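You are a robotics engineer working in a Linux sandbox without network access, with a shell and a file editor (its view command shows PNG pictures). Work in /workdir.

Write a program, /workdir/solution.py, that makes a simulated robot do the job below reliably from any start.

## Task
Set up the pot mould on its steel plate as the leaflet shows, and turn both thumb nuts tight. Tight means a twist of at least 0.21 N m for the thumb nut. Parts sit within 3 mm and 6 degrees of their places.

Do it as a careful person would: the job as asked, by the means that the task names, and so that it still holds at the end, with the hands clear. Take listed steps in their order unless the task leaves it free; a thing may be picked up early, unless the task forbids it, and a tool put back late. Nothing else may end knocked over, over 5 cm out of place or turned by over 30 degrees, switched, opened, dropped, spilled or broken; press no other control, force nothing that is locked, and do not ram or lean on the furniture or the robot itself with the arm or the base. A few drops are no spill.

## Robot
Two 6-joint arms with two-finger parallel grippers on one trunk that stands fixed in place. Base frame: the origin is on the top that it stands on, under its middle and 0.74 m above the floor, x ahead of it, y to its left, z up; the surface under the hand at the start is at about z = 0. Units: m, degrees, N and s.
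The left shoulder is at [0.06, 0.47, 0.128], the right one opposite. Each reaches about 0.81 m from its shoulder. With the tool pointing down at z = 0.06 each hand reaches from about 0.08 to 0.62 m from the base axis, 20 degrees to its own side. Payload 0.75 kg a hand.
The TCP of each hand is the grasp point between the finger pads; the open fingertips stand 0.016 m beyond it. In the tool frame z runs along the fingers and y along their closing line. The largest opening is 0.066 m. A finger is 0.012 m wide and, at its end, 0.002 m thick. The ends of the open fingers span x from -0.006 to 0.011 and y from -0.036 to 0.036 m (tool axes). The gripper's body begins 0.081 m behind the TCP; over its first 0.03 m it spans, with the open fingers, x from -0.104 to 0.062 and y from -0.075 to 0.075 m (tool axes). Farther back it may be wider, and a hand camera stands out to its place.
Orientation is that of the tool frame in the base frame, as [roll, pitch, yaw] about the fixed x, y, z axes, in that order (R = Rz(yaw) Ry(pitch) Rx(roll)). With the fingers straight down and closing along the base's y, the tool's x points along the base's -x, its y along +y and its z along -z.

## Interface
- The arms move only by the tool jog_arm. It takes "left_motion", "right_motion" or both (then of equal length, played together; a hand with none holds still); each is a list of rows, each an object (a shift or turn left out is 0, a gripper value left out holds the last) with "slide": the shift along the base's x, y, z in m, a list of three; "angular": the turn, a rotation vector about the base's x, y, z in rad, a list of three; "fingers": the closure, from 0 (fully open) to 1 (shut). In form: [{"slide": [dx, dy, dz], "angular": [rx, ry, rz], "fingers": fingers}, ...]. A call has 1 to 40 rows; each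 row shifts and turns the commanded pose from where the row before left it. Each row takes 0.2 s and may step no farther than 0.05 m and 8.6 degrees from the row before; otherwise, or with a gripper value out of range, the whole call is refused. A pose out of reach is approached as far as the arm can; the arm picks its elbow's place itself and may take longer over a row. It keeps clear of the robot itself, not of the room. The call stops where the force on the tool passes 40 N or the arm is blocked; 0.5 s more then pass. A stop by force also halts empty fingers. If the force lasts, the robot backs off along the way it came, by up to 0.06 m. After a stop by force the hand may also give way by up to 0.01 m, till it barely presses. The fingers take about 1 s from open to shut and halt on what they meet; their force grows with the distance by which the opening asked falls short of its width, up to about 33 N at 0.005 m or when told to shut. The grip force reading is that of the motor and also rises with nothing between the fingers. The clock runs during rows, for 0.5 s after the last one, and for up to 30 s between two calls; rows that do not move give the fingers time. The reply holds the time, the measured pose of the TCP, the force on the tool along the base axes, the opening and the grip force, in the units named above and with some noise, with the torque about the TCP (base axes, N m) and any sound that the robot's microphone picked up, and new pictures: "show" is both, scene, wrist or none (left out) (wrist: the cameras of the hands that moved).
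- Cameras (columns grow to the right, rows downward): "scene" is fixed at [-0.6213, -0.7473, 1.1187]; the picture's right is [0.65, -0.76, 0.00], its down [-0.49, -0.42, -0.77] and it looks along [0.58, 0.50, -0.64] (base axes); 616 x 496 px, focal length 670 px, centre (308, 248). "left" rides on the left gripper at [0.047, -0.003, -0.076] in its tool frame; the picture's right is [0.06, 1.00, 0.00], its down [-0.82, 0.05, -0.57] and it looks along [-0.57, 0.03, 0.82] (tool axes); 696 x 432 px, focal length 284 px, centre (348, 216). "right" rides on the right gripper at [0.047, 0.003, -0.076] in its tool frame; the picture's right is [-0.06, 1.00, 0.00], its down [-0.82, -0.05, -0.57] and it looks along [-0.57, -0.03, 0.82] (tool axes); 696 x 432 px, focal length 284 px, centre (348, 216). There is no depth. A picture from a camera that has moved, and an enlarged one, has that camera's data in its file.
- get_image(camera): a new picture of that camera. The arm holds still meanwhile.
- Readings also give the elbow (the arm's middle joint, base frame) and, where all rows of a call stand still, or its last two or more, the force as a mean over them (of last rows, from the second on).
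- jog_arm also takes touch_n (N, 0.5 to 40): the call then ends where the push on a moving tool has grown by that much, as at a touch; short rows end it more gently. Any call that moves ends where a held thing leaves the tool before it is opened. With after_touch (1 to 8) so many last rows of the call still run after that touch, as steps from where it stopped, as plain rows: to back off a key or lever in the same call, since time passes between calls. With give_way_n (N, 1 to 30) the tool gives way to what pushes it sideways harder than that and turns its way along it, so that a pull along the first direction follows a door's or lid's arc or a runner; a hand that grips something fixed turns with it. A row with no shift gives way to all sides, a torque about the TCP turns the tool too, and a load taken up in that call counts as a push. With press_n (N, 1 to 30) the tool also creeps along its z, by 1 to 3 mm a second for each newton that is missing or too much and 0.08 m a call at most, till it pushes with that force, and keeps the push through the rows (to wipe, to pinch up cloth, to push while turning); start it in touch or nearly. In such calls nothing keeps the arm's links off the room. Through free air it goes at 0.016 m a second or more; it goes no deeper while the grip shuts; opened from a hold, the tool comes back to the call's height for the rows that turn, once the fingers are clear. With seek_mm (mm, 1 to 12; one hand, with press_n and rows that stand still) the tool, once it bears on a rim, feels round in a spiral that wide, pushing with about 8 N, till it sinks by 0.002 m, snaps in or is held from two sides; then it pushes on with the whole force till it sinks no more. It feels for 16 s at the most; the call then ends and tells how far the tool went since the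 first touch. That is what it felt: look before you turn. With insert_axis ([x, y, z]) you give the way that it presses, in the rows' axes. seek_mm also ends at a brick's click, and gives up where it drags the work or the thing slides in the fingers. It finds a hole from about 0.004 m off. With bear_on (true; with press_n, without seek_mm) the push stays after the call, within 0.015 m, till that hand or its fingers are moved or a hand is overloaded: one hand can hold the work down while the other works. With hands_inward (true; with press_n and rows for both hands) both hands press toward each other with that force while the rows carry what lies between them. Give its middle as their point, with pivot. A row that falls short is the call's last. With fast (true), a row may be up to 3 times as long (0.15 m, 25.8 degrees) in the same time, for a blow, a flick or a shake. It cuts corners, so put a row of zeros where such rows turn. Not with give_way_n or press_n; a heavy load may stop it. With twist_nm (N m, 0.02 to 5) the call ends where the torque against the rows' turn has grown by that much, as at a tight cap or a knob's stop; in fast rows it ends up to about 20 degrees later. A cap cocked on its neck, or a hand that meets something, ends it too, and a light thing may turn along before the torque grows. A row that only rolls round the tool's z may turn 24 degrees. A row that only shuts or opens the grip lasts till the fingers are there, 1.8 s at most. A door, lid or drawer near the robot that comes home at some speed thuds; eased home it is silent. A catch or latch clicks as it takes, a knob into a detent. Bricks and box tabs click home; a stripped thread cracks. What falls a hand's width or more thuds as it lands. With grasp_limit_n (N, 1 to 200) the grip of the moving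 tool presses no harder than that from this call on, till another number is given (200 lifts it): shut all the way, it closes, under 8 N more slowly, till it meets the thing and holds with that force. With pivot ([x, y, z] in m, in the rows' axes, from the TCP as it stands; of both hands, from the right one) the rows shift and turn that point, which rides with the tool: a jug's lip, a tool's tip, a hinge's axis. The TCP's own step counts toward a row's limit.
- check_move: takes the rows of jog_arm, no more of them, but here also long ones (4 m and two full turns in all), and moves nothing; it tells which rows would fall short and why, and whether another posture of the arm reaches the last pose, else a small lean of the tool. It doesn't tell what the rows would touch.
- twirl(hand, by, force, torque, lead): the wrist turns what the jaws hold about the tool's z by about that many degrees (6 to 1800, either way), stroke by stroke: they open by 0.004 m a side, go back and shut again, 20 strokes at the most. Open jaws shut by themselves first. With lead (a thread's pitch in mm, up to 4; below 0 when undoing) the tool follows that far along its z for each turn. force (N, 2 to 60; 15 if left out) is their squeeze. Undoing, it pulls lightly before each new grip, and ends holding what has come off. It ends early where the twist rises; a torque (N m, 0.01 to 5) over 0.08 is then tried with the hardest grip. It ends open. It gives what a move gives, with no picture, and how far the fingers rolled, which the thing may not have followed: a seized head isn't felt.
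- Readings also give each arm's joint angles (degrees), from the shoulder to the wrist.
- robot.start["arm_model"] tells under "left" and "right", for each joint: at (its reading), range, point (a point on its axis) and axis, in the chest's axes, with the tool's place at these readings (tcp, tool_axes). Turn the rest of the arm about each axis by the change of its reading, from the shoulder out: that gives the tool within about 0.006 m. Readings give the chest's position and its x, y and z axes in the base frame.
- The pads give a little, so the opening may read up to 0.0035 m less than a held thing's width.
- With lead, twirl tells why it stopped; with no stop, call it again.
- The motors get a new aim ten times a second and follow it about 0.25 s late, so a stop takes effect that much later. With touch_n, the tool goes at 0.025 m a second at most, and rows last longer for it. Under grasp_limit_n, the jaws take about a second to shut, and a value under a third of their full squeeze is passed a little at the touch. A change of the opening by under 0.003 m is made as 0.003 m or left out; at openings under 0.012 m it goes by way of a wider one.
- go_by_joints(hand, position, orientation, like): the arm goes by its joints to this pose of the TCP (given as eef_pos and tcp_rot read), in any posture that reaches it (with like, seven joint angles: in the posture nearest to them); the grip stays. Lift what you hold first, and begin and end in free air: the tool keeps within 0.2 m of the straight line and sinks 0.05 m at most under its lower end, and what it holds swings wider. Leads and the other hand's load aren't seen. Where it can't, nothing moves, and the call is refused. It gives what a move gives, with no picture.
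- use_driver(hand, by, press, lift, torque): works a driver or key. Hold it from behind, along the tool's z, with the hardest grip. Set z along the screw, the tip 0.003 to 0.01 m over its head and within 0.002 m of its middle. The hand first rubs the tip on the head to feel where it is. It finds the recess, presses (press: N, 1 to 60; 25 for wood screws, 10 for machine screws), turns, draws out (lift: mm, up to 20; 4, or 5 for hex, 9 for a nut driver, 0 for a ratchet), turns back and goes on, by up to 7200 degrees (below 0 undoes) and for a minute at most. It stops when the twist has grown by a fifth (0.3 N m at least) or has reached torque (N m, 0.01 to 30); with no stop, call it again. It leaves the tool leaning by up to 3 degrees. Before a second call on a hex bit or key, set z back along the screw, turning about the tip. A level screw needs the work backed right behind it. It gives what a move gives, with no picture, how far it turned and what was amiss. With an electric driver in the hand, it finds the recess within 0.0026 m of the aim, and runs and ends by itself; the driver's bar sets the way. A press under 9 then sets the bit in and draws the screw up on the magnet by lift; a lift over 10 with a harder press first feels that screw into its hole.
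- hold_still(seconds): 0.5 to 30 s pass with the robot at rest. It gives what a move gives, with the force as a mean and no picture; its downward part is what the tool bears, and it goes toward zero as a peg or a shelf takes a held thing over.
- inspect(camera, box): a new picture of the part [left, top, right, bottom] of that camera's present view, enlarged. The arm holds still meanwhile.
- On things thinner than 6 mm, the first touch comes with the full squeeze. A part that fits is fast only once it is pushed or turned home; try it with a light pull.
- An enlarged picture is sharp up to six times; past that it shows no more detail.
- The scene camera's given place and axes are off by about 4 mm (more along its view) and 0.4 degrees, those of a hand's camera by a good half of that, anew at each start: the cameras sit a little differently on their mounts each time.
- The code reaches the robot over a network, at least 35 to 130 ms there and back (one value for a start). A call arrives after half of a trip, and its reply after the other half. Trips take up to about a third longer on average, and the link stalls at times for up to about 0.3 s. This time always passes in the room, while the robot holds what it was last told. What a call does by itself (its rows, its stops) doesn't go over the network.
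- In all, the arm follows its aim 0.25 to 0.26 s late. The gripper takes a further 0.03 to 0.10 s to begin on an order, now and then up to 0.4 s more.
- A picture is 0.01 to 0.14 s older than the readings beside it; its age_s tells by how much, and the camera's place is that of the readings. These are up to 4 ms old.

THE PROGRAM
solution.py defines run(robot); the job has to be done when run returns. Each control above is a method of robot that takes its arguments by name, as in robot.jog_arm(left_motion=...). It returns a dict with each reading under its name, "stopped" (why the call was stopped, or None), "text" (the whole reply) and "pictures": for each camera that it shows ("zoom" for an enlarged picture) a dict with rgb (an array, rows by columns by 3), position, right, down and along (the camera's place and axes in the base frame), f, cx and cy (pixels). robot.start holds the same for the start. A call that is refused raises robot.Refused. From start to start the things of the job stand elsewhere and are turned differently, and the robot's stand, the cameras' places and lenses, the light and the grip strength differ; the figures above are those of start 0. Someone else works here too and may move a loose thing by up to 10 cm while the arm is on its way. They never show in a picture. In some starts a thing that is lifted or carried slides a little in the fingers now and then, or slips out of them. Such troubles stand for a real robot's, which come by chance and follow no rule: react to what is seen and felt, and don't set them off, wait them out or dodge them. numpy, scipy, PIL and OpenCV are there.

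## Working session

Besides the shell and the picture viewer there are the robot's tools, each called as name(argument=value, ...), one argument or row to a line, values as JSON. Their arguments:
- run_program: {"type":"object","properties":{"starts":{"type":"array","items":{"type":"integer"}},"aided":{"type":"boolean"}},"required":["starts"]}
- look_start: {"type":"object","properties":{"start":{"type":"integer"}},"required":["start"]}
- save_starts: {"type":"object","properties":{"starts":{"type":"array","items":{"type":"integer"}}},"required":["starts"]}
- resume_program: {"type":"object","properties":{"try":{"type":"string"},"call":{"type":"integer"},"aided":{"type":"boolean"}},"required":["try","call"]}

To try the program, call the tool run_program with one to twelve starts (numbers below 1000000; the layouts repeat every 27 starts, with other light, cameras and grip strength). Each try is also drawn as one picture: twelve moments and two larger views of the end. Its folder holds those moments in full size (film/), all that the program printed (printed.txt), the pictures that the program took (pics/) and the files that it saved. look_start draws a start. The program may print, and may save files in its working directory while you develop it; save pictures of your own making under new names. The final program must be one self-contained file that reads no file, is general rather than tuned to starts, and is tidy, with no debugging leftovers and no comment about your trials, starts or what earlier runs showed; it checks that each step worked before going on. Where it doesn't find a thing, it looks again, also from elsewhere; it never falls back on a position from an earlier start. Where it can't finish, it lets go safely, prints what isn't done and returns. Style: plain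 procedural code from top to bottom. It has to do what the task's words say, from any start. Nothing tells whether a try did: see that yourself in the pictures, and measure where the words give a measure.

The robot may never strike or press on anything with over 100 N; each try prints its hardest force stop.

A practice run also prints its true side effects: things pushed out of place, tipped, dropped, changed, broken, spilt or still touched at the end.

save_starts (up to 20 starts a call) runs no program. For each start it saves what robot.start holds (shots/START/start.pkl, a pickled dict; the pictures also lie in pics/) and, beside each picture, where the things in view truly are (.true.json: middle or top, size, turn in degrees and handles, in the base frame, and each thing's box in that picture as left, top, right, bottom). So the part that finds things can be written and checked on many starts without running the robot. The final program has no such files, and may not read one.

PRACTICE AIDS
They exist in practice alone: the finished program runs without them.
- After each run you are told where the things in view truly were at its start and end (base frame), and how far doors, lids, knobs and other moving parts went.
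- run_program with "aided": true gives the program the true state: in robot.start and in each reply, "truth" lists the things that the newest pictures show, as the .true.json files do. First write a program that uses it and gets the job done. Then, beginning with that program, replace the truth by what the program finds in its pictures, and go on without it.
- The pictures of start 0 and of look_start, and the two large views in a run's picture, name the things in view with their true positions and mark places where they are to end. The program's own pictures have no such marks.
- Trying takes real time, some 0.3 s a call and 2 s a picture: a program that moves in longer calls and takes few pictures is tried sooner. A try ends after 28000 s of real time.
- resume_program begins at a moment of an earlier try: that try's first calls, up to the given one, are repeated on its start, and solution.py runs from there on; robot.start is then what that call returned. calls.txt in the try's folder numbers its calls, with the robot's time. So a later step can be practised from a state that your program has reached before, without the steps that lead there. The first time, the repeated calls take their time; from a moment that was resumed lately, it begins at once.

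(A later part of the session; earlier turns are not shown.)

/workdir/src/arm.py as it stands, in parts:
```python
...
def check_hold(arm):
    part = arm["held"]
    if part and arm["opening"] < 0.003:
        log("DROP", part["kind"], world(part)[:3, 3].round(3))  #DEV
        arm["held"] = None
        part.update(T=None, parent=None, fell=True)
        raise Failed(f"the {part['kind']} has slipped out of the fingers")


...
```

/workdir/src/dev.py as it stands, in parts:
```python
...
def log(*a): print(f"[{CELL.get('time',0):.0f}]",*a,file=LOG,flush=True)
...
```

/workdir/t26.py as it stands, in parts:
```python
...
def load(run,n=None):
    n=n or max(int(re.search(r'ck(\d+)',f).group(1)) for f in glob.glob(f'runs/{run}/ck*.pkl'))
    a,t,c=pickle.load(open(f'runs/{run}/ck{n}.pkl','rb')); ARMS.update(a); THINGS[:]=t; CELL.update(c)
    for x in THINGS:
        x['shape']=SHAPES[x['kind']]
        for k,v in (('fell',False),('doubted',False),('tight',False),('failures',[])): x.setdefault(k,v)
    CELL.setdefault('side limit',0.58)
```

```bash
cd /workdir && cat > ev.sh <<'E'
#!/bin/bash
# ev.sh run start [from_time] [to_time]
grep -E "SETBACK|DROP|CLOSE|PLAN|changed|MOVED|PLATE|END|SURVEY|FAILED|RESULT.*(False)" runs/0$1_start$2/log.txt | sed -E 's/k[0-9]+ //g; s/ +/ /g; s/ grip \[[^]]*\]//; s/\[ /[/g' | awk -v a=${3:-110} -v b=${4:-99999} '{t=substr($1,2)+0; if(t>=a&&t<=b) print}' | grep -v "slipped out" | cut -c1-${W:-165}
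E
chmod +x ev.sh; for s in 7 ; do echo "== $s"; ./ev.sh 37 $s; done
```

```text
== 7
[117] PLAN core right seated tilt 10 cost 0.3 [0.209 -0.369 -0. ] [0.324 -0.063 0.01 ] [0. -0. 1.]
[147] DROP core [0.253 -0.114 0.094]
[175] SURVEY 2 core 231.8 -148.0 8.0 / 18.6 -13.4 -72.2
[205] CLOSE core 229.5 -149.2 10.4 /-14.8 -20.1 105.5 [0. -0.37 0.93] TRUE mould core [0.224, -0.153, 0.032] yaw 107.0 tilt 22 [0.0, 0.063]
[205] PLAN core right seated tilt 0 cost 1.2 [0.23 -0.149 0.01 ] [0.324 -0.063 0.01 ] [-0. 0. 1.]
[279] PLAN long wall left seated tilt 20 cost 1.1 [0.26 0.242 0. ] [0.278 -0.068 0.01 ] [0. -0. 1.]
[313] DROP long wall [0.214 0.143 0.119]
[339] SURVEY 2 long wall 245.2 182.4 63.8 /-87.1 152.7 -12.4
[371] CLOSE long wall -103.3 298.1 71.6 /136.7 86.0 33.8 [0.2 0.42 -0.88] TRUE long wall [0.133, 0.242, 0.031] yaw -76.0 tilt 0 [0.0, 0.062]
[371] PLAN long wall left seated tilt 20 cost 1.5 [0.132 0.241 0. ] [0.37 -0.057 0.01 ] [-0. 0. 1.]
[452] PLAN long wall left transfer tilt 180 cost 7.6 [-0.103 0.298 0.072] [0.121 0.181 0.062] [0. 0. -1.]
[524] SURVEY 3 long wall 248.4 181.6 61.5 / 89.5 -156.1 0.4
[591] SURVEY 3 long wall 248.0 179.8 62.6 /-89.4 156.0 -0.5
[645] SURVEY 2 long wall 252.6 191.4 65.5 / 85.3 -152.4 5.3
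[700] SURVEY 2 long wall 246.6 182.4 72.7 / 82.6 -149.0 8.7
[766] SURVEY 3 long wall 244.2 175.8 17.7 / -3.5 3.8 58.7
[818] SURVEY 2 long wall 247.7 180.4 62.5 /-89.3 156.2 -0.4
[882] SURVEY 3 long wall 248.3 182.2 61.9 /-89.5 156.1 -0.3
[944] SURVEY 3 long wall 247.1 178.5 62.0 /-89.4 156.2 -0.5
[974] CLOSE long wall 330.1 -440.4 3.6 / 11.0 0.7 -11.5 [-0.03 0.19 0.98] TRUE long wall [0.374, -0.059, 0.041] yaw 97.0 tilt 0 [0.01, 0.072]
[974] PLAN long wall right seated tilt 0 cost 1.0 [0.33 -0.44 0.004] [0.278 -0.068 0.01 ] [0. -0. 1.]
[1018] SURVEY 3 long wall 245.9 177.1 59.3 /-89.2 155.6 0.4
[1082] SURVEY 3 long wall 250.0 186.3 64.5 / 85.6 -152.5 4.8
[1145] SURVEY 3 long wall 242.0 194.3 21.8 / 18.0 -10.4 62.9
[1208] SURVEY 3 long wall 246.5 179.5 63.3 / 89.3 -156.2 0.5
[1270] SURVEY 3 long wall 247.7 179.5 61.5 /-89.3 156.0 -0.4
[1334] SURVEY 3 long wall 246.6 178.5 63.0 /-89.4 156.0 -0.5
[1416] SURVEY 5 long wall 246.5 179.6 61.3 /-89.3 155.9 -0.3
[1478] SURVEY 3 long wall 248.1 179.4 60.3 /-89.4 156.0 -0.2
[1508] CLOSE long wall -131.8 301.1 59.0 /103.7 111.4 29.2 [-0.06 0.54 -0.84] TRUE long wall [0.251, 0.178, 0.031] yaw 60.0 tilt 0 [0.0, 0.062]
[1508] PLAN long wall left transfer tilt 135 cost 10.5 [-0.132 0.301 0.059] [0.119 0.092 0.078] [-1. 0. 0.]
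[1549] SURVEY 2 long wall 245.3 176.4 64.9 /-88.2 152.4 3.0
[1581] CLOSE long wall -120.5 309.7 60.3 /119.7 105.0 27.8 [0.04 0.45 -0.89] TRUE long wall [0.251, 0.178, 0.031] yaw 60.0 tilt 0 [0.0, 0.062]
[1581] PLAN long wall left transfer tilt 135 cost 10.3 [-0.121 0.31 0.06 ] [0.119 0.092 0.078] [-1. 0. 0.]
[1625] SURVEY 2 long wall 247.8 179.4 61.4 /-89.3 156.2 -0.3
[1679] SURVEY 2 long wall 246.7 179.8 65.9 / 89.2 -156.0 0.6
[1733] SURVEY 2 long wall 255.3 178.5 0.9 / 5.2 -24.7 -118.2
[1763] CLOSE long wall 241.6 171.9 2.6 / 0.7 -1.9 60.6 [0.03 -0.01 1. ] TRUE long wall [0.251, 0.178, 0.031] yaw 60.0 tilt 0 [0.0, 0.062]
[1763] PLAN long wall left seated tilt 20 cost 1.1 [0.242 0.172 0.003] [0.278 -0.068 0.01 ] [0. -0. 1.]
[1776] PLAN long wall left seated tilt 20 cost 1.1 [0.247 0.178 0.003] [0.278 -0.068 0.01 ] [0. -0. 1.]
[1868] PLAN end wall left seated tilt 0 cost 0.3 [0.32 0.333 0. ] [0.316 0.003 0.01 ] [0. 0. 1.]
[1899] DROP end wall [0.37 0.059 0.152]
[1924] SURVEY 2 end wall 319.2 151.8 7.3 / 90.5 7.5 6.8
[1954] CLOSE end wall 330.1 92.1 5.0 / 10.0 -122.4 -122.4 [-0. 1. 0.] TRUE end wall [0.328, 0.12, 0.005] yaw 9.0 tilt 90 [0.0, 0.01]
[1954] PLAN end wall left seated tilt 0 cost 0.4 [0.334 0.197 -0. ] [0.316 0.003 0.01 ] [0. 0. 1.]
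[1968] MOVED pin -1.2827307001144843 2.9650978755031185
[2006] SURVEY 4 pin 458.3 233.2 -0.0 / -0.0 0.0 109.5
[2006] PLAN end wall left seated tilt 0 cost 0.4 [0.333 0.199 0. ] [0.316 0.003 0.01 ] [0. 0. 1.]
[2091] PLAN end wall left transfer tilt 90 cost 10.9 [0.33 0.092 0.005] [0.128 0.068 0.044] [-1. 0. 0.]
[2152] PLAN end wall left transfer tilt 36 cost 5.3 [0.128 0.066 0.044] [0.09 -0.15 0. ] [0. 0. 1.]
[2214] RESULT end wall True False 3.0 -1.9 0.0 / 0.0 -0.0 -0.2 TRUE end wall [0.09, -0.154, 0.031] yaw 90.0 tilt 180 [0.0, 0.062]
[2214] PLAN end wall right seated tilt 0 cost 0.1 [0.088 -0.153 0. ] [0.332 -0.128 0.01 ] [0. 0. 1.]
[2287] PLAN collar right seated tilt 0 cost 0.5 [0.476 -0.358 -0. ] [0.324 -0.063 0.04 ] [-0. 0. 1.]
[2316] DROP collar [0.468 -0.141 0.153]
[2341] SURVEY 2 collar 512.4 -189.8 -1.9 / -0.7 -0.5 81.8
[2369] CLOSE collar 510.6 -187.5 0.0 / -0.0 -0.0 81.9 [-0. -0. 1.] TRUE collar [0.513, -0.189, 0.006] yaw -98.0 tilt 0 [0.0, 0.012]
[2369] PLAN collar right seated tilt 20 cost 1.5 [0.511 -0.188 0. ] [0.324 -0.063 0.04 ] [-0. 0. 1.]
[2382] MOVED pin -0.617190952193592 1.9309225819506526
[2393] SURVEY 1 pin 459.3 233.3 -0.0 / -0.0 -0.0 58.8
[2393] PLAN collar right seated tilt 20 cost 1.5 [0.511 -0.187 0. ] [0.324 -0.063 0.04 ] [-0. 0. 1.]
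[2403] MOVED pin -0.5579817380803352 1.7572461253705671
[2454] SURVEY 5 pin 480.5 190.8 7.4 /-70.8 67.6 71.7
[2490] CLOSE pin 479.3 190.0 4.8 /-70.2 61.2 78.1 [-0.99 -0. 0.11] TRUE drain pin [0.479, 0.22, 0.008] yaw -169.0 tilt 85 [-0.008, 0.023]
[2490] PLAN collar right seated tilt 20 cost 1.5 [0.511 -0.187 0. ] [0.324 -0.063 0.04 ] [-0. 0. 1.]
[2567] PLAN bar right seated tilt 0 cost 0.1 [0.149 -0.099 -0. ] [0.324 -0.063 0.072] [0. -0. 1.]
[2603] DROP bar [0.323 -0.108 0.159]
[2631] SURVEY 2 bar 229.0 -103.5 1.7 / -1.0 0.1 -84.1
[2662] CLOSE bar 230.4 -103.2 0.5 / 1.1 -1.1 -84.3 [0. 0.02 1. ] TRUE clamp bar [0.232, -0.104, 0.007] yaw 96.0 tilt 0 [0.0, 0.014]
[2662] SETBACK no hand can bring the bar to its seat
[2700] SURVEY 2 bar 229.2 -103.8 20.0 /120.2 133.2 -2.4
[2732] CLOSE bar 230.2 -103.2 0.0 / 0.0 -0.0 -84.3 [-0. 0. 1.] TRUE clamp bar [0.232, -0.104, 0.007] yaw 96.0 tilt 0 [0.0, 0.014]
[2732] SETBACK no hand can bring the bar to its seat
[2773] SURVEY 2 bar 229.0 -104.8 19.2 /129.5 -117.1 -4.3
[2804] CLOSE bar 230.3 -103.3 0.0 / 0.0 -0.0 -84.4 [0. 0. 1.] TRUE clamp bar [0.232, -0.104, 0.007] yaw 96.0 tilt 0 [0.0, 0.014]
[2804] SETBACK no hand can bring the bar to its seat
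[2845] SURVEY 2 bar 230.7 -103.0 3.2 / 0.0 -0.6 -84.2
[2877] CLOSE bar 230.6 -103.0 0.0 / -0.0 -0.0 95.7 [-0. -0. 1.] TRUE clamp bar [0.232, -0.104, 0.007] yaw 96.0 tilt 0 [0.0, 0.014]
[2877] SETBACK no hand can bring the bar to its seat
[2917] SURVEY 2 bar 228.7 -104.3 1.3 / -1.0 0.3 -84.2
[2949] CLOSE bar 230.1 -103.2 0.0 / -0.0 -0.0 95.7 [-0. -0. 1.] TRUE clamp bar [0.232, -0.104, 0.007] yaw 96.0 tilt 0 [0.0, 0.014]
[2949] SETBACK no hand can bring the bar to its seat
[2989] SURVEY 2 bar 227.8 -104.3 2.9 / -5.4 4.0 -84.2
[3020] CLOSE bar 230.0 -103.2 0.0 / -0.0 -0.0 95.7 [-0. -0. 1.] TRUE clamp bar [0.232, -0.104, 0.007] yaw 96.0 tilt 0 [0.0, 0.014]
[3020] SETBACK no hand can bring the bar to its seat
[3059] SURVEY 2 bar 228.3 -104.3 1.9 / -5.3 4.1 -84.1
[3090] CLOSE bar 230.1 -103.4 0.0 / 0.0 -0.0 -84.3 [-0. 0. 1.] TRUE clamp bar [0.232, -0.104, 0.007] yaw 96.0 tilt 0 [0.0, 0.014]
[3090] SETBACK no hand can bring the bar to its seat
[3131] SURVEY 2 bar 227.2 -102.9 3.0 / -5.7 4.8 -84.2
[3162] CLOSE bar 230.2 -103.2 0.0 / 0.0 -0.0 -84.3 [0. 0. 1.] TRUE clamp bar [0.232, -0.104, 0.007] yaw 96.0 tilt 0 [0.0, 0.014]
[3162] SETBACK no hand can bring the bar to its seat
[3162] FAILED no hand can bring the bar to its seat
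[3187] END real 2044 cpu 480
```

```bash
cd /workdir && for s in 8 9 10 11 14; do echo "== $s"; W=150 ./ev.sh 37 $s | grep -E "SETBACK|DROP|CLOSE|FAILED|MOVED|PLATE|RESULT" | sed -E 's/ \/ ?-?[0-9.]+ -?[0-9.]+ -?[0-9.]+//' ; done
```

```text
== 8
[144] DROP core [0.284 -0.121 0.074]
[202] CLOSE core 220.9 -189.0 0.0 [-0. -0. 1.] TRUE mould core [0.217, -0.19, 0.023] yaw -64.0 tilt 0 [0.0, 0.046]
[264] MOVED long wall -0.5685558732832116 58.47004653131088
[290] MOVED long wall -0.5841913604603 50.05896678836766
[315] MOVED long wall -0.5859420773753543 48.60500039986176
[341] MOVED long wall -0.5931469443453613 47.90615962057315
[390] DROP long wall [0.181 -0. 0.127]
[449] CLOSE long wall 169.2 165.9 7.5 [-0.02 -0.97 0.25] TRUE long wall [0.174, 0.135, 0.015] yaw 17.0 tilt 105 [0.0, 0.03]
[771] DROP end wall [0.418 0.089 0.131]
[822] CLOSE end wall 393.8 118.4 62.0 [-0. -0. -1.] TRUE end wall [0.39, 0.117, 0.031] yaw -90.0 tilt 0 [0.0, 0.062]
[1104] DROP collar [0.39 -0.125 0.172]
[1154] CLOSE collar 398.4 -148.1 48.4 [0.04 -0.45 0.89] TRUE collar [0.396, -0.151, 0.054] yaw 35.0 tilt 27 [0.007, 0.101]
[1285] DROP bar [0.323 -0.106 0.124]
[1340] CLOSE bar 310.3 -115.5 72.2 [-0. 0. 1.] TRUE clamp bar [0.307, -0.116, 0.079] yaw -48.0 tilt 0 [0.072, 0.086]
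== 9
[144] DROP core [0.257 -0.016 0.224]
[205] CLOSE core 134.8 -105.1 0.0 [-0. 0. 1.] TRUE mould core [0.134, -0.103, 0.023] yaw -42.0 tilt 0 [0.0, 0.046]
[294] DROP long wall [0.253 0.13 0.105]
[354] CLOSE long wall 232.5 226.9 0.0 [-0. 0. 1.] TRUE long wall [0.228, 0.229, 0.031] yaw -71.0 tilt 0 [0.0, 0.062]
[620] DROP end wall [0.316 0.07 0.113]
[1043] CLOSE end wall 304.4 83.6 80.8 [0.82 -0.36 -0.45] TRUE end wall [0.276, 0.093, 0.067] yaw 125.0 tilt 116 [0.015, 0.118]
[1253] CLOSE end wall 288.8 100.7 74.8 [-0.01 0.28 -0.96] TRUE end wall [0.277, 0.104, 0.047] yaw 86.0 tilt 164 [0.016, 0.078]
[1363] SETBACK a long wall has fallen over
[1455] CLOSE long wall 254.2 -4.3 11.5 [-0.01 -0.25 0.97] TRUE long wall [0.258, -0.001, 0.042] yaw -90.0 tilt 16 [0.01, 0.074]
[1728] DROP collar [0.388 -0.076 0.163]
[1777] CLOSE collar 397.4 -128.2 37.8 [0.08 0.44 0.9 ] TRUE collar [0.398, -0.126, 0.043] yaw 51.0 tilt 26 [-0.007, 0.092]
[1867] DROP bar [0.178 0.039 0.118]
[1927] CLOSE bar 154.0 44.3 0.0 [0. -0. 1.] TRUE clamp bar [0.153, 0.046, 0.007] yaw 93.0 tilt 0 [0.0, 0.014]
[2148] DROP pin [0.359 0.025 0.128]
[2206] CLOSE pin 370.4 76.5 15.7 [-0. 0. 1.] TRUE drain pin [0.369, 0.081, 0.046] yaw -61.0 tilt 0 [0.016, 0.076]
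[2273] PLATE -0.3 1.5 0.0 0.6 0.6
[2320] PLATE 3.1 -0.5 -0.0 0.61 0.69
[2413] DROP nut [0.329 0.301 0.11 ]
[2473] CLOSE nut 234.6 383.5 18.0 [0. -0. -1.] TRUE thumb nut [0.23, 0.386, 0.009] yaw -142.0 tilt 180 [0.0, 0.018]
== 10
[142] DROP core [0.217 -0.097 0.07 ]
[201] CLOSE core 149.2 -156.8 7.7 [0.13 0.02 0.99] TRUE mould core [0.145, -0.157, 0.031] yaw -10.0 tilt 8 [0.0, 0.061]
[287] DROP long wall [0.279 -0.046 0.084]
[346] CLOSE long wall 168.8 -11.9 16.8 [0.06 0.99 -0.11] TRUE long wall [0.142, -0.027, 0.012] yaw -63.0 tilt 96 [-0.004, 0.027]
[612] DROP end wall [0.357 0.055 0.148]
[666] CLOSE end wall 353.7 156.5 5.0 [0. -1. 0.] TRUE end wall [0.382, 0.171, 0.005] yaw 117.0 tilt 90 [0.0, 0.01]
[762] CLOSE end wall 493.6 176.9 5.0 [-0. 1. 0.] TRUE end wall [0.463, 0.175, 0.005] yaw -91.0 tilt 90 [0.0, 0.01]
[835] RESULT end wall True False 0.4 0.9 -2.5 TRUE end wall [0.092, 0.057, 0.044] yaw 46.0 tilt 90 [0.0, 0.087]
[912] SETBACK no hand can bring the end wall to its seat
[974] CLOSE end wall 493.5 177.2 5.0 [0. -1. 0.] TRUE end wall [0.463, 0.175, 0.005] yaw -91.0 tilt 90 [0.0, 0.01]
[1240] DROP collar [0.47 -0.225 0.126]
[1294] CLOSE collar 446.9 -295.7 0.0 [-0. 0. 1.] TRUE collar [0.445, -0.295, 0.006] yaw 105.0 tilt 0 [0.0, 0.012]
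[1327] DROP collar [0.476 -0.212 0.111]
[1381] CLOSE collar 480.6 -236.7 8.0 [0.09 -0. 1. ] TRUE collar [0.48, -0.239, 0.014] yaw 105.0 tilt 5 [0.0, 0.028]
[1461] DROP bar [0.313 -0.005 0.12 ]
[1519] CLOSE bar 203.3 -27.0 0.0 [0. -0. 1.] TRUE clamp bar [0.203, -0.026, 0.007] yaw -83.0 tilt 180 [0.0, 0.014]
== 11
[139] DROP core [0.2 0.013 0.154]
[201] CLOSE core 161.2 -4.0 8.2 [-0. -0.29 0.96] TRUE mould core [0.172, -0.005, 0.03] yaw 88.0 tilt 17 [0.0, 0.061]
[288] DROP long wall [0.138 0.107 0.072]
[347] CLOSE long wall 69.2 209.8 62.0 [-0. -0. -1.] TRUE long wall [0.075, 0.211, 0.031] yaw -179.0 tilt 0 [0.0, 0.062]
[601] RESULT long wall False True 0.1 2.8 0.0 TRUE long wall [0.231, 0.007, 0.041] yaw 89.0 tilt 180 [0.01, 0.072]
[654] CLOSE long wall 211.0 -0.6 25.3 [0.12 -0.99 -0.02] TRUE long wall [0.231, 0.007, 0.041] yaw 89.0 tilt 180 [0.01, 0.072]
[654] SETBACK no hand can bring the long wall to its seat
[788] CLOSE long wall 223.9 10.0 86.4 [0. 0.1 -1. ] TRUE long wall [0.231, 0.007, 0.041] yaw 89.0 tilt 180 [0.01, 0.072]
[1106] DROP end wall [0.299 0.104 0.144]
[1160] CLOSE end wall 421.9 268.7 5.0 [0. 1. 0.] TRUE end wall [0.4, 0.271, 0.005] yaw 78.0 tilt 90 [0.0, 0.01]
[1408] DROP collar [0.355 -0.042 0.168]
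[1458] CLOSE collar 400.8 -92.6 16.5 [-0. -0. 1.] TRUE collar [0.404, -0.096, 0.023] yaw -123.0 tilt 1 [0.014, 0.032]
[1516] SETBACK a long wall has fallen over
[1592] CLOSE end wall 267.9 -58.4 74.0 [0.06 -0. -1. ] TRUE end wall [0.274, -0.059, 0.041] yaw -2.0 tilt 180 [0.01, 0.072]
[1621] CLOSE end wall 277.5 97.4 47.3 [0.01 -0.99 -0.12] TRUE end wall [0.279, 0.073, 0.041] yaw -2.0 tilt 0 [0.01, 0.072]
[1648] CLOSE long wall 320.5 28.7 11.7 [-0. 0. 1.] TRUE long wall [0.325, 0.005, 0.041] yaw 88.0 tilt 2 [0.01, 0.072]
[1669] MOVED pin -0.6908125752150638 2.34095886503847
[1750] CLOSE pin 483.7 -52.8 4.8 [-0.99 0. 0.1 ] TRUE drain pin [0.465, -0.038, 0.008] yaw -155.0 tilt 85 [-0.006, 0.021]
[1817] SETBACK no hand can bring the end wall to its seat
[1932] CLOSE end wall 273.6 75.8 71.4 [0. -0. -1.] TRUE end wall [0.279, 0.073, 0.041] yaw -2.0 tilt 0 [0.01, 0.072]
[1932] SETBACK no hand can bring the end wall to its seat
[1995] CLOSE end wall 264.4 -53.7 80.3 [0.01 -0.16 -0.99] TRUE end wall [0.274, -0.059, 0.041] yaw -2.0 tilt 180 [0.01, 0.072]
[2063] RESULT end wall True False -2.4 1.0 2.4 TRUE end wall [0.09, -0.209, 0.031] yaw 89.0 tilt 180 [0.0, 0.062]
[2540] DROP bar [0.183 0.006 0.127]
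== 14
[134] DROP core [0.385 -0.054 0.057]
[188] CLOSE core 359.0 -72.0 15.6 [0. -0. 1.] TRUE mould core [0.363, -0.076, 0.039] yaw 95.0 tilt 0 [0.016, 0.062]
[277] DROP long wall [0.28 0.004 0.061]
[333] CLOSE long wall 204.9 18.3 0.0 [0. 0. 1.] TRUE long wall [0.209, 0.015, 0.031] yaw -51.0 tilt 0 [0.0, 0.062]
[600] DROP end wall [0.471 0.098 0.176]
[652] CLOSE end wall 456.8 129.3 62.0 [-0. -0. -1.] TRUE end wall [0.463, 0.124, 0.031] yaw -144.0 tilt 0 [0.0, 0.062]
```

```bash
cd /workdir && sed -n 1,62p src/shapes.py; ls runs/037_*/close*.pkl | wc -l; cat t26.py; ls runs/037_start7/close*; grep -n "close " runs/037_start7/log.txt | sed -E 's/k[0-9]+ //g; s/ +/ /g' | sed -n '/\[195[0-9]\]/p' | cut -c1-120
```

```text
# ---------------------------------------------------------------- the parts and the hands
# A part's origin is the middle of its foot; x runs along it. A long wall's grooves face +y.

def plate_shape():
    solids = [block(-130, 130, -80, 80, 0, 10), block(-130, -79, -80, 80, 10, 16), block(79, 130, -80, 80, 10, 16),
              block(-79, 79, 53, 80, 10, 16), block(-79, 79, -80, -53, 10, 16)]
    rods, rings = [], []
    for s in (-1, 1):
        rods += [(40 * s, 4, 10, 18), (108 * s, 8, 16, 72), (108 * s, 3.9, 72, 101)]
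        rings += [(40 * s, 4, 10), (40 * s, 2, 22), (108 * s, 8, 16), (108 * s, 8, 72), (108 * s, 3, 102)]
    return make_shape(solids, rods, rings, painted=slice(5))


def long_wall_shape():
    solids = chamfered(-78, 78, -6, 2, 0, 62, 2.0) + [block(-50, 50, -10, -6, 23, 29)]
    for x0, x1 in ((-78, -71.5), (-60.6, 60.6), (71.5, 78)):
        solids += chamfered(x0, x1, 0, 6, 0, 62, 1.0)
    return make_shape(solids)


def collar_shape():
    return make_shape([block(-86.6, 86.6, 52.7, 60.6, 0, 12), block(-86.6, 86.6, -60.6, -52.7, 0, 12),
                       block(78.7, 86.6, -52.7, 52.7, 0, 12), block(-86.6, -78.7, -52.7, 52.7, 0, 12),
                       block(-12, 12, 60.6, 84.6, 0, 12), block(-12, 12, -84.6, -60.6, 0, 12)])


def on_board(x, up):
    """A point of the leaflet's leaning face."""
    return x, -96.5 + up * np.sin(np.radians(28)), 3 + up * np.cos(np.radians(28))


def leaflet_shape():
    solids = [solid([on_board(-210, 0), on_board(210, 0), (210, 96.5, 3), (-210, 96.5, 3)],
                    [on_board(-210, 297), on_board(210, 297), (210, 48, 265), (-210, 48, 265)], True)]
    lines = [(on_board(-210, up), on_board(210, up)) for up in (0, 96, 182, 268, 297)]
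    lines += [(on_board(x, 0), on_board(x, 297)) for x in (-210, 210)]
    lines += [(on_board(x, up), on_board(x, 268)) for x, up in ((-100, 96), (0, 10), (100, 96))]
    return make_shape(solids, lines=lines, pitch=4)


def fixture_shape():
    """The camera mast and the arms' feet."""
    solids = [solid(circle(0, 55, 0, 10), circle(0, 55, 85, 10), True),
              solid(circle(0, 30, 85, 8), circle(-170, 30, 550, 8), True), block(-210, -40, -60, 60, 550, 740)]
    for y in (-470, 470):
        solids += [solid(circle(60, radius, 0, 8) + (0, y, 0), circle(60, radius, top, 8) + (0, y, 0), True)
                   for radius, top in ((108, 22), (75, 165))] + [block(-140, 0, y - 60, y + 60, 0, 50)]
    return make_shape(solids, pitch=1000)


def guard_shape():
    """The space round the arms' feet that the robot keeps its hands out of."""
    solids = [solid(circle(60, 120, 0, 24) + (0, y, 0), circle(60, 120, 75, 24) + (0, y, 0), True) for y in (-470, 470)]
    return make_shape(solids + [block(-140, 60, y - 72, y + 72, 0, 85) for y in (-470, 470)], pitch=1000)


def finger_shape(s):
    """One finger in the tool frame, with its face at y = 0 and its back toward s."""
    def ring(x0, x1, y0, y1, z):
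        return [(x0, s * y0, z), (x1, s * y0, z), (x1, s * y1, z), (x0, s * y1, z)]
    solids = [solid(ring(-1.5, 9.5, -0.3, 2, 16), ring(-24, 23, 3, 24, -42), True),
              solid(ring(-24, 27, 2, 26, -42), ring(-30, 33, 2, 28, -56), True),
124
import pickle,sys,glob,re
exec(open('solution.py').read().replace("LOG=open('log.txt','w')","LOG=sys.stdout"))
def load(run,n=None):
    n=n or max(int(re.search(r'ck(\d+)',f).group(1)) for f in glob.glob(f'runs/{run}/ck*.pkl'))
    a,t,c=pickle.load(open(f'runs/{run}/ck{n}.pkl','rb')); ARMS.update(a); THINGS[:]=t; CELL.update(c)
    for x in THINGS:
        x['shape']=SHAPES[x['kind']]
        for k,v in (('fell',False),('doubted',False),('tight',False),('failures',[])): x.setdefault(k,v)
    CELL.setdefault('side limit',0.58)
runs/037_start7/close1071.pkl
runs/037_start7/close1121.pkl
runs/037_start7/close1198.pkl
runs/037_start7/close1224.pkl
runs/037_start7/close1250.pkl
runs/037_start7/close1276.pkl
runs/037_start7/close1302.pkl
runs/037_start7/close1328.pkl
runs/037_start7/close1354.pkl
runs/037_start7/close1380.pkl
runs/037_start7/close170.pkl
runs/037_start7/close240.pkl
runs/037_start7/close267.pkl
runs/037_start7/close290.pkl
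runs/037_start7/close313.pkl
runs/037_start7/close340.pkl
runs/037_start7/close363.pkl
runs/037_start7/close390.pkl
runs/037_start7/close417.pkl
runs/037_start7/close449.pkl
runs/037_start7/close476.pkl
runs/037_start7/close503.pkl
runs/037_start7/close530.pkl
runs/037_start7/close557.pkl
runs/037_start7/close584.pkl
runs/037_start7/close620.pkl
runs/037_start7/close647.pkl
runs/037_start7/close675.pkl
runs/037_start7/close703.pkl
runs/037_start7/close726.pkl
runs/037_start7/close749.pkl
runs/037_start7/close849.pkl
runs/037_start7/close88.pkl
1948:[1954] close 320.6 150.9 6.6 / -9.4 122.2 -122.7 [8.420e-01 1.171e+03]
1949:[1954] close 330.1 92.1 2.7 / 10.1 -121.2 -123.8 [9.130e-01 1.032e+03]
```

```bash
cd /workdir && cat src/fit.py
```

```text
# ---------------------------------------------------------------- matching shapes to pictures
# A node is a pose that hangs on a parent node (or on the base frame), with or without a shape.
# A view is a picture with the node of its camera.

def node(T, shape=None, parent=None):
    return {"T": T, "shape": shape, "parent": parent}


def world(n):
    return n["T"] if n["parent"] is None else world(n["parent"]) @ n["T"]


def hangs_on(n, ancestor):
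    return n is not None and (n is ancestor or hangs_on(n["parent"], ancestor))


def camera_pose(picture):
    axes = np.array([picture["right"], picture["down"], picture["along"]], float).T
    return pose(picture["position"], Rotation.from_matrix(axes).as_matrix())


def make_view(picture, camera):
    rgb = np.asarray(picture["rgb"], np.uint8)
    return {"rgb": rgb, "tone": cv2.GaussianBlur(np.log(np.float32(rgb) + 25), (0, 0), 0.7), "camera": camera,
            "f": picture["f"], "centre": np.array([picture["cx"], picture["cy"]]) - 0.5,
            "size": np.array(rgb.shape[1::-1]), "robot": [], "fields": {}}


def project(view, points):
    """Pixels and depths of points of the base frame."""
    p = carry(inv(world(view["camera"])), points)
    return view["centre"] + view["f"] * p[..., :2] / np.maximum(p[..., 2:], 1e-3), p[..., 2]


def in_frame(view, pixels, border=2):
    return ((pixels >= border) & (pixels <= view["size"] - 1 - border)).all(-1)


def hidden(eye, points, bodies):
    """Which points the bodies hide from the eye."""
    covered = np.zeros(len(points), bool)
    rays = points - eye
    for body in bodies:
        shape, T = body["shape"], world(body)
        to_middle = carry(T, shape["middle"]) - eye
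        t = np.clip(rays @ to_middle / (rays ** 2).sum(1), 0, 1)
        near = np.flatnonzero(~covered & (np.linalg.norm(t[:, None] * rays - to_middle, axis=1) < shape["radius"]))
        if len(near):
            normals, offsets = shape["planes"][:, :3], shape["planes"][:, 3] + 0.06 * MM
            d0 = normals @ carry(inv(T), eye) + offsets
            d1 = carry(inv(T), points[near]) @ normals.T + offsets
            cross = d0 / np.where(d0 == d1, 1e-12, d0 - d1)
            enter = np.where(d0 > 0, np.where(d1 > 0, 2, cross), 0)
            leave = np.where((d0 <= 0) & (d1 > 0), cross, 1)
            enter, leave = np.maximum.reduceat(enter, shape["firsts"], 1), np.minimum.reduceat(leave, shape["firsts"], 1)
            covered[near] = ((enter > 0) & (enter < leave)).any(1)
    return covered


def outline(view, body, bodies, spacing=4.0):
    """The body's edge points that the view shows, with their tangents, in the body's frame."""
    shape, T = body["shape"], world(body)
    eye = world(view["camera"])[:3, 3]
    points, tangents = [shape["points"]], [shape["tangents"]]
    for x, radius, z0, z1 in shape["rods"]:
        away = carry(inv(T), eye)[:2] - (x, 0)
        if np.hypot(*away) > 1.2 * radius:
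            z = np.arange(z0 + 0.75 * MM, z1, 1.5 * MM)
            for side in (-1, 1):
                a = np.arctan2(away[1], away[0]) + side * np.arccos(radius / np.hypot(*away))
                points.append(np.c_[0 * z + x + radius * np.cos(a), 0 * z + radius * np.sin(a), z])
                tangents.append(np.tile((0.0, 0.0, 1.0), (len(z), 1)))
    points, tangents = np.concatenate(points), np.concatenate(tangents)
    pixels, depth = project(view, carry(T, points))
    step = np.linalg.norm(project(view, carry(T, points + MM * tangents))[0] - pixels, axis=1)
    keep = np.flatnonzero(in_frame(view, pixels, 4) & (depth > 0.01) & (step > 0.2 * MM * view["f"] / depth))
    travelled = np.cumsum(np.minimum(1.5 * step[keep] / spacing, 1))
    keep = keep[np.diff(np.floor(travelled), prepend=0) > 0]
    keep = keep[~hidden(eye, carry(T, points[keep]), bodies + view["robot"])]
    return points[keep], tangents[keep]


def edge_normals(view, T, points, tangents):
    pixels = project(view, carry(T, points))[0]
    d = project(view, carry(T, points + 0.2 * MM * tangents))[0] - pixels
    return pixels, np.c_[-d[:, 1], d[:, 0]] / np.linalg.norm(d, axis=1, keepdims=True)


def sample(image, pixels):
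    pixels = pixels.astype(np.float32)
    return cv2.remap(image, pixels[..., 0], pixels[..., 1], cv2.INTER_LINEAR, borderMode=cv2.BORDER_REPLICATE)


def edge_offsets(view, pixels, normals, reach):
    """Offsets along the normals of the likeliest few edges, and how clear each is (0 to 1)."""
    steps = np.arange(-np.ceil(reach) - 4, np.ceil(reach) + 5)
    line = pixels[:, None] + steps[:, None] * normals[:, None]
    side = normals[:, None, ::-1] * (1, -1)
    profile = sum(sample(view["tone"], line + k * side) for k in (-1.5, 0, 1.5)) / 3
    slope = (profile[:, 2:] - profile[:, :-2]) / 2
    strength = np.linalg.norm(slope, axis=2)
    before, here, after = strength[:, 2:-4], strength[:, 3:-3], strength[:, 4:-2]
    sharp = here - np.minimum(strength[:, :-6], strength[:, 6:])
    offsets = steps[4:-4] + np.clip((after - before) / (2 * np.maximum(2 * here - before - after, 1e-6)), -0.5, 0.5)
    clear = np.where((here >= before) & (here > after), sharp ** 2 / (sharp ** 2 + 0.03 ** 2) * (sharp > 0.008), 0)
    best = np.argsort(-clear * np.exp(-0.5 * (offsets / reach) ** 2), 1)[:, :4]
    return np.take_along_axis(offsets, best, 1), np.take_along_axis(clear, best, 1)


def fit(views, targets, bodies, free, reaches):
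    """Move the free nodes until the targets' edges lie on the edges in the views.

    free lists (node, its expected pose, six standard deviations in its own axes); bodies may hide edges;
    reaches are the shrinking search distances in mm. Gives the covariance of the free nodes and, for each
    target, the share of its shown edge points that were matched and their number."""
    prior = block_diag(*[T[:3, :3] / part ** 2 @ T[:3, :3].T for _, T, sigma in free for part in sigma.reshape(2, 3)])
    for reach in reaches:
        found = []
        for view in views:
            for k, target in enumerate(targets):
                points, tangents = outline(view, target, bodies)
                if len(points):
                    pixels, normals = edge_normals(view, world(target), points, tangents)
                    scale = view["f"] * MM / np.median(project(view, carry(world(target), points))[1])
                    width = max(reach * scale, 1.5)
                    offsets, clear = edge_offsets(view, pixels, normals, width)
                    found.append((view, k, points, normals, (pixels * normals).sum(1)[:, None] + offsets, clear, width, scale))
        for narrowing in (0.6, 0.45, 0.35):
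            H = prior.copy()
            g = prior @ np.concatenate([gap(n["T"], expected) for n, expected, _ in free])
            matched = np.zeros((len(targets), 2))
            for view, k, points, normals, places, clear, width, scale in found:
                p = carry(world(targets[k]), points)
                pixels, depth = project(view, p)
                misses = places - (pixels * normals).sum(1)[:, None]
                likely = clear * np.exp(-0.5 * (misses / (narrowing * width)) ** 2)
                total = likely.sum(1)
                miss = (likely * misses).sum(1) / (total + 1e-9)
                weight = total / (total + 0.25) / (1.0 + (0.3 * scale) ** 2)
                pull = np.c_[normals * view["f"], -((pixels - view["centre"]) * normals).sum(1)] / depth[:, None]
                pull = pull @ world(view["camera"])[:3, :3].T
                J = np.zeros((len(p), len(prior)))
                for i, (n, _, _) in enumerate(free):
                    sign = hangs_on(targets[k], n) - hangs_on(view["camera"], n)
                    if sign:
                        axes = np.eye(3) if n["parent"] is None else world(n["parent"])[:3, :3]
                        J[:, 6 * i:6 * i + 6] = sign * np.c_[pull @ axes, np.cross(p - world(n)[:3, 3], pull) @ axes]
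                H += J.T @ (J * weight[:, None])
                g += J.T @ (weight * miss)
                matched[k] += ((clear > 0.2) & (abs(misses) < max(1.0, 0.4 * scale))).any(1).sum(), len(p)
            change = np.linalg.solve(H, g)
            for i, (n, _, _) in enumerate(free):
                n["T"] = nudged(n["T"], change[6 * i:6 * i + 6])
    return np.linalg.inv(H), matched[:, 0] / np.maximum(matched[:, 1], 1), matched[:, 1]


def edge_field(view, blur):
    """How strong an edge lies near each pixel, for eight directions of its normal."""
    if blur not in view["fields"]:
        tone = cv2.GaussianBlur(view["tone"], (0, 0), 0.6)
        gx, gy = cv2.Sobel(tone, -1, 1, 0, scale=1 / 8), cv2.Sobel(tone, -1, 0, 1, scale=1 / 8)
        xx, xy, yy = (gx * gx).sum(2), (gx * gy).sum(2), (gy * gy).sum(2)
        strength = np.sqrt(xx + yy)
        strength = np.maximum(strength - cv2.morphologyEx(strength, cv2.MORPH_OPEN, np.ones((5, 5), np.uint8)), 0)
        strength = strength ** 2 / (strength ** 2 + 0.03 ** 2)
        direction = np.arctan2(2 * xy, xx - yy) / 2
        disc = cv2.getStructuringElement(cv2.MORPH_ELLIPSE, (2 * int(blur) + 1,) * 2)
        layers = [strength * np.cos(direction - k * np.pi / 8) ** 16 for k in range(8)]
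        view["fields"][blur] = np.array([cv2.GaussianBlur(cv2.dilate(np.uint8(255 * a), disc), (0, 0), 0.5 + blur / 2)
                                         for a in layers])
    return view["fields"][blur]


def edge_scores(view, body, bodies, poses, blur, most=300):
    """The summed edge support for the body at each of these poses near its own, and the number of points."""
    points, tangents = outline(view, body, bodies)
    if not len(points):
        return np.zeros(len(poses)), 0
    some = np.linspace(0, len(points) - 1, min(most, len(points))).astype(int)
    normals = edge_normals(view, world(body), points[some], tangents[some])[1]
    layer = np.round(np.arctan2(normals[:, 1], normals[:, 0]) * 8 / np.pi).astype(int) % 8
    pixels = project(view, carry_all(poses, points[some]))[0]
    u = np.clip(np.round(pixels), 0, view["size"] - 1).astype(int)
    support = edge_field(view, blur)[layer, u[..., 1], u[..., 0]] * in_frame(view, pixels)
    return support.mean(1) / 255 * len(points), len(points)


def pose_grid(T, pivot, *ranges):
    """Poses round T: every mix of these shifts (mm) and turns (degrees) about the pivot."""
    d = np.stack(np.meshgrid(*ranges, indexing="ij"), -1).reshape(-1, 6)
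    R = turn(np.radians(d[:, 3:]))
    poses = np.tile(np.eye(4), (len(d), 1, 1))
    poses[:, :3, :3] = R @ T[:3, :3]
    poses[:, :3, 3] = R @ (T[:3, 3] - pivot) + pivot + d[:, :3] * MM
    return poses
```

```bash
cd /workdir && sed -n '/^SHAPES/,$p' src/shapes.py; grep -n "def chamfered" -A8 src/geom.py; cat > t30.py <<'E'
import pickle,sys,glob,re,numpy as np
# list close looks with the logged result and the truth
def cases(pat='runs/03*_start*'):
    out=[]
    for d in sorted(glob.glob(pat)):
        files=sorted(glob.glob(d+'/close*.pkl'),key=lambda f:int(re.search(r'close(\d+)',f).group(1)))
        if files: out+=files
    return out
if __name__=='__main__':
    for f in cases('runs/037_start*'):
        T,i,w,c,b=pickle.load(open(f,'rb'))
        if 'wall' in T[i]['kind']: print(f[9:-4],T[i]['kind'][0],len(w),(T[i]['T'][:3,3]*1e3).round().astype(int),T[i]['T'][2,:3].round(1),end=' | ')
E
python3 t30.py | sed 's/  */ /g; s/start//g; s/\[ /[/g' | cut -c1-4200
```

```text
SHAPES = {
    "plate": plate_shape(),
    "core": make_shape([block(-54, 54, -28, 28, 0, 46)], rings=[(-26, 5.7, 46), (26, 5.7, 46), (-40, 4.4, 0), (40, 4.4, 0)]),
    "long wall": long_wall_shape(),
    "end wall": make_shape(chamfered(-43.6, 43.6, -5, 5, 0, 62, 1.5)),
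    "collar": collar_shape(),
    "bar": make_shape([block(-122, 122, -13, 13, 0, 14)],
                      rings=[(-108, 4.5, 14), (108, 4.5, 14), (-26, 5.4, 14), (26, 5.4, 14)]),
    "pin": make_shape([solid(circle(0, 3.5, 0, 10), circle(0, 5, 2, 10), True)], rods=[(0, 5, 2, 45), (0, 8.9, 45, 59.5)],
                      rings=[(0, 8.9, 45), (0, 8.8, 59.8)], painted=slice(2, 3)),
    "nut": make_shape([solid(circle(0, 16, 6, 8), circle(0, 16, 18, 8)), solid(circle(0, 10, 0, 16), circle(0, 10, 6, 16), True)],
                      rings=[(0, 4.2, 18)], painted=slice(1)),
    "holder": make_shape([block(-50, 50, -18, 18, 0, 22)], rings=[(-26, 6, 22), (26, 6, 22)]),
    "leaflet": leaflet_shape(),
}
FINGERS = {-1: finger_shape(-1), 1: finger_shape(1)}
FIXTURES, GUARD = fixture_shape(), node(pose(), guard_shape())
UPPER_ARM_SHAPE = make_shape([block(-22, 22, -54, 54, 0, 322), block(22, 85, -54, 54, 275, 322)], pitch=1000)
FOREARM_SHAPE = make_shape([block(-28, 28, -50, 50, -28, 200), block(-36, 36, -45, 45, 200, 330)], pitch=1000)
HAND_SHAPE = make_shape([block(-36, 36, -75, 75, -130, -81), block(-36, 36, -42, 42, -220, -130),
                         block(-104, -36, -26, 26, -145, -81), block(36, 62, -15, 15, -111, -81)], pitch=1000)
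81:def chamfered(x0, x1, y0, y1, z0, z1, chamfer):
82-    return [block(x0, x1, y0, y1, z0, z1 - chamfer), block(x0, x1, y0, y1, z1 - chamfer, z1, chamfer)]
83-
84-
85-def circle(x, radius, z, count, phase=0.0):
86-    a = np.arange(count) * 2 * np.pi / count + phase
87-    return np.c_[x + radius * np.cos(a), radius * np.sin(a), np.full(count, float(z))]
88-
89-
10/close158 l 4 [169 -11 15] [0. 1. -0.1] | 10/close320 e 4 [352 158 5] [-0. -1. 0.1] | 10/close361 e 4 [432 176 9] [0. 1. 0.] | 10/close461 e 4 [432 176 8] [-0. 1. 0.] | 11/close161 l 4 [67 209 66] [-0. 0.1 -1. ] | 11/close327 l 4 [253 38 11] [-0. -1. -0.1] | 11/close353 l 4 [275 6 10] [0. -1. 0.1] | 11/close376 l 4 [254 9 9] [0. -1. -0.1] | 11/close579 e 4 [361 281 8] [0. 1. -0.] | 11/close804 e 4 [273 -9 49] [0. 1. 0.] | 11/close819 e 4 [274 24 48] [-0.2 1. -0.1] | 11/close834 l 4 [269 -7 21] [-0.2 -1. 0.2] | 11/close938 e 4 [284 26 17] [-0.2 1. 0.1] | 11/close961 e 4 [269 20 54] [-0. 1. 0.1] | 11/close987 e 4 [271 -7 13] [0. -1. 0.1] | 14/close159 l 4 [206 17 66] [-0. 0. -1.] | 14/close336 e 4 [458 130 58] [0. 0. -1.] | 2/close164 l 4 [263 143 9] [0.2 1. 0.1] | 2/close334 e 4 [284 181 10] [0. 1. -0.] | 2/close418 l 4 [307 8 37] [0. 0.9 -0.5] | 2/close446 l 4 [310 7 34] [0. 0.9 -0.5] | 2/close474 l 4 [308 9 30] [-0. 0.9 -0.5] | 2/close587 l 4 [182 213 8] [-0. 1. 0.1] | 6/close164 l 4 [196 89 13] [-0.1 0. 1. ] | 6/close191 l 4 [194 81 4] [-0. -0. 1.] | 6/close223 l 4 [309 27 15] [-0. -1. -0.] | 6/close255 l 4 [305 27 30] [-0. -1. -0.] | 6/close325 l 4 [195 85 50] [-0. 0. -1.] | 6/close352 l 4 [196 82 4] [-0. -0. 1.] | 6/close379 l 4 [196 80 63] [-0. 0.1 -1. ] | 6/close416 l 4 [199 91 17] [-0.2 0. 1. ] | 6/close448 l 4 [309 29 15] [0. -1. -0.] | 6/close475 l 4 [194 77 67] [0.1 0.1 -1. ] | 6/close515 l 4 [195 84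 76] [-0.3 0.1 -1. ] | 6/close545 l 4 [196 88 70] [-0. -0. -1.] | 6/close572 l 4 [195 80 4] [-0. -0. 1.] | 6/close599 l 4 [195 80 4] [-0. -0. 1.] | 6/close632 l 4 [307 35 43] [0.1 0.9 -0.3] | 6/close751 e 4 [437 152 25] [0. -0.9 -0.3] | 6/close954 e 4 [347 35 74] [0. 0.1 -1. ] | 6/close969 l 4 [308 -41 44] [0.1 -1. -0. ] | 6/close999 l 4 [309 -27 23] [-0.1 1. -0.1] | 6/close1025 e 4 [335 74 37] [0.2 1. 0. ] | 6/close1085 e 4 [329 -53 45] [0.1 0.9 -0.4] | 6/close1111 e 4 [323 -46 5] [-0. -1. 0.2] | 6/close1168 l 4 [208 -27 23] [-0. 1. 0.] | 6/close1194 l 4 [207 -26 20] [-0. 1. 0.] | 6/close1220 l 4 [270 -26 23] [0. 1. -0.] | 7/close170 l 4 [245 182 64] [0. -0.2 -1. ] | 7/close240 l 4 [248 182 61] [0. -0. -1.] | 7/close267 l 4 [248 180 63] [-0. -0. -1.] | 7/close290 l 4 [253 191 65] [0.1 -0. -1. ] | 7/close313 l 4 [247 182 73] [0.2 -0. -1. ] | 7/close340 l 4 [244 176 18] [-0.1 -0. 1. ] | 7/close363 l 4 [248 180 62] [0. -0. -1.] | 7/close390 l 4 [248 182 62] [0. -0. -1.] | 7/close417 l 4 [247 178 62] [0. -0. -1.] | 7/close449 l 4 [246 177 59] [-0. -0. -1.] | 7/close476 l 4 [250 186 65] [0.1 -0. -1. ] | 7/close503 l 4 [242 194 22] [0.3 0.2 0.9] | 7/close530 l 4 [247 180 63] [0. -0. -1.] | 7/close557 l 4 [248 180 62] [-0. -0. -1.] | 7/close584 l 4 [247 178 63] [0. -0. -1.] | 7/close620 l 4 [246 180 61] [-0. -0. -1.] | 7/close647 l 4 [248 179 60] [-0. -0. -1.] | 7/close675 l 4 [245 176 65] [-0.1 -0. -1. ] | 7/close703 l 4 [248 179 61] [0. -0. -1.] | 7/close726 l 4 [247 180 66] [0. -0. -1.] | 7/close749 l 4 [255 178 1] [0.1 0.3 0.9] | 7/close849 e 4 [319 152 7] [-0. 1. -0.] | 8/close194 l 4 [184 110 16] [-0. -1. -0.2] | 8/close383 e 4 [394 118 62] [-0. -0. -1.] | 9/close159 l 4 [234 225 65] [0. 0. -1.] | 9/close334 e 4 [277 61 108] [-0.1 0.9 -0.3] | 9/close357 e 4 [275 60 103]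 [0.1 -1. -0.3] | 9/close380 e 4 [276 61 105] [-0.1 0.9 -0.3] | 9/close403 e 4 [283 117 78] [-0.2 0.9 -0.3] | 9/close426 e 4 [277 119 96] [-0.2 -1. 0.1] | 9/close449 e 4 [233 80 100] [0.3 -0.9 0.1] | 9/close476 e 4 [280 119 87] [-0.4 -0.9 0. ] | 9/close499 e 4 [269 59 48] [0.1 -1. -0.1] | 9/close540 e 4 [252 83 13] [0.1 -1. 0. ] | 9/close563 e 4 [325 97 45] [0. 1. -0.2] | 9/close586 e 4 [252 84 8] [0.2 -1. 0.1] | 9/close687 l 4 [306 -6 18] [-0. -1. -0.] | 
```

```bash
cd /workdir && cat > t31.py <<'E'
import pickle,sys,numpy as np,cv2
rows=[]
for a in sys.argv[2:]:
    s,n,which=a.split(':')
    T,i,w,c,b=pickle.load(open(f'runs/037_start{s}/close{n}.pkl','rb'))
    vs=w if which=='w' else c
    ims=[cv2.resize(v['rgb'],(400,248),interpolation=cv2.INTER_AREA) for v in vs]
    while len(ims)<4: ims.append(ims[0]*0)
    rows.append(np.hstack(ims))
cv2.imwrite(sys.argv[1],np.vstack(rows)[...,::-1])
E
python3 t31.py v/a.png 7:240:w 6:191:w 7:849:c 14:336:c
```

```text
(no output)
```

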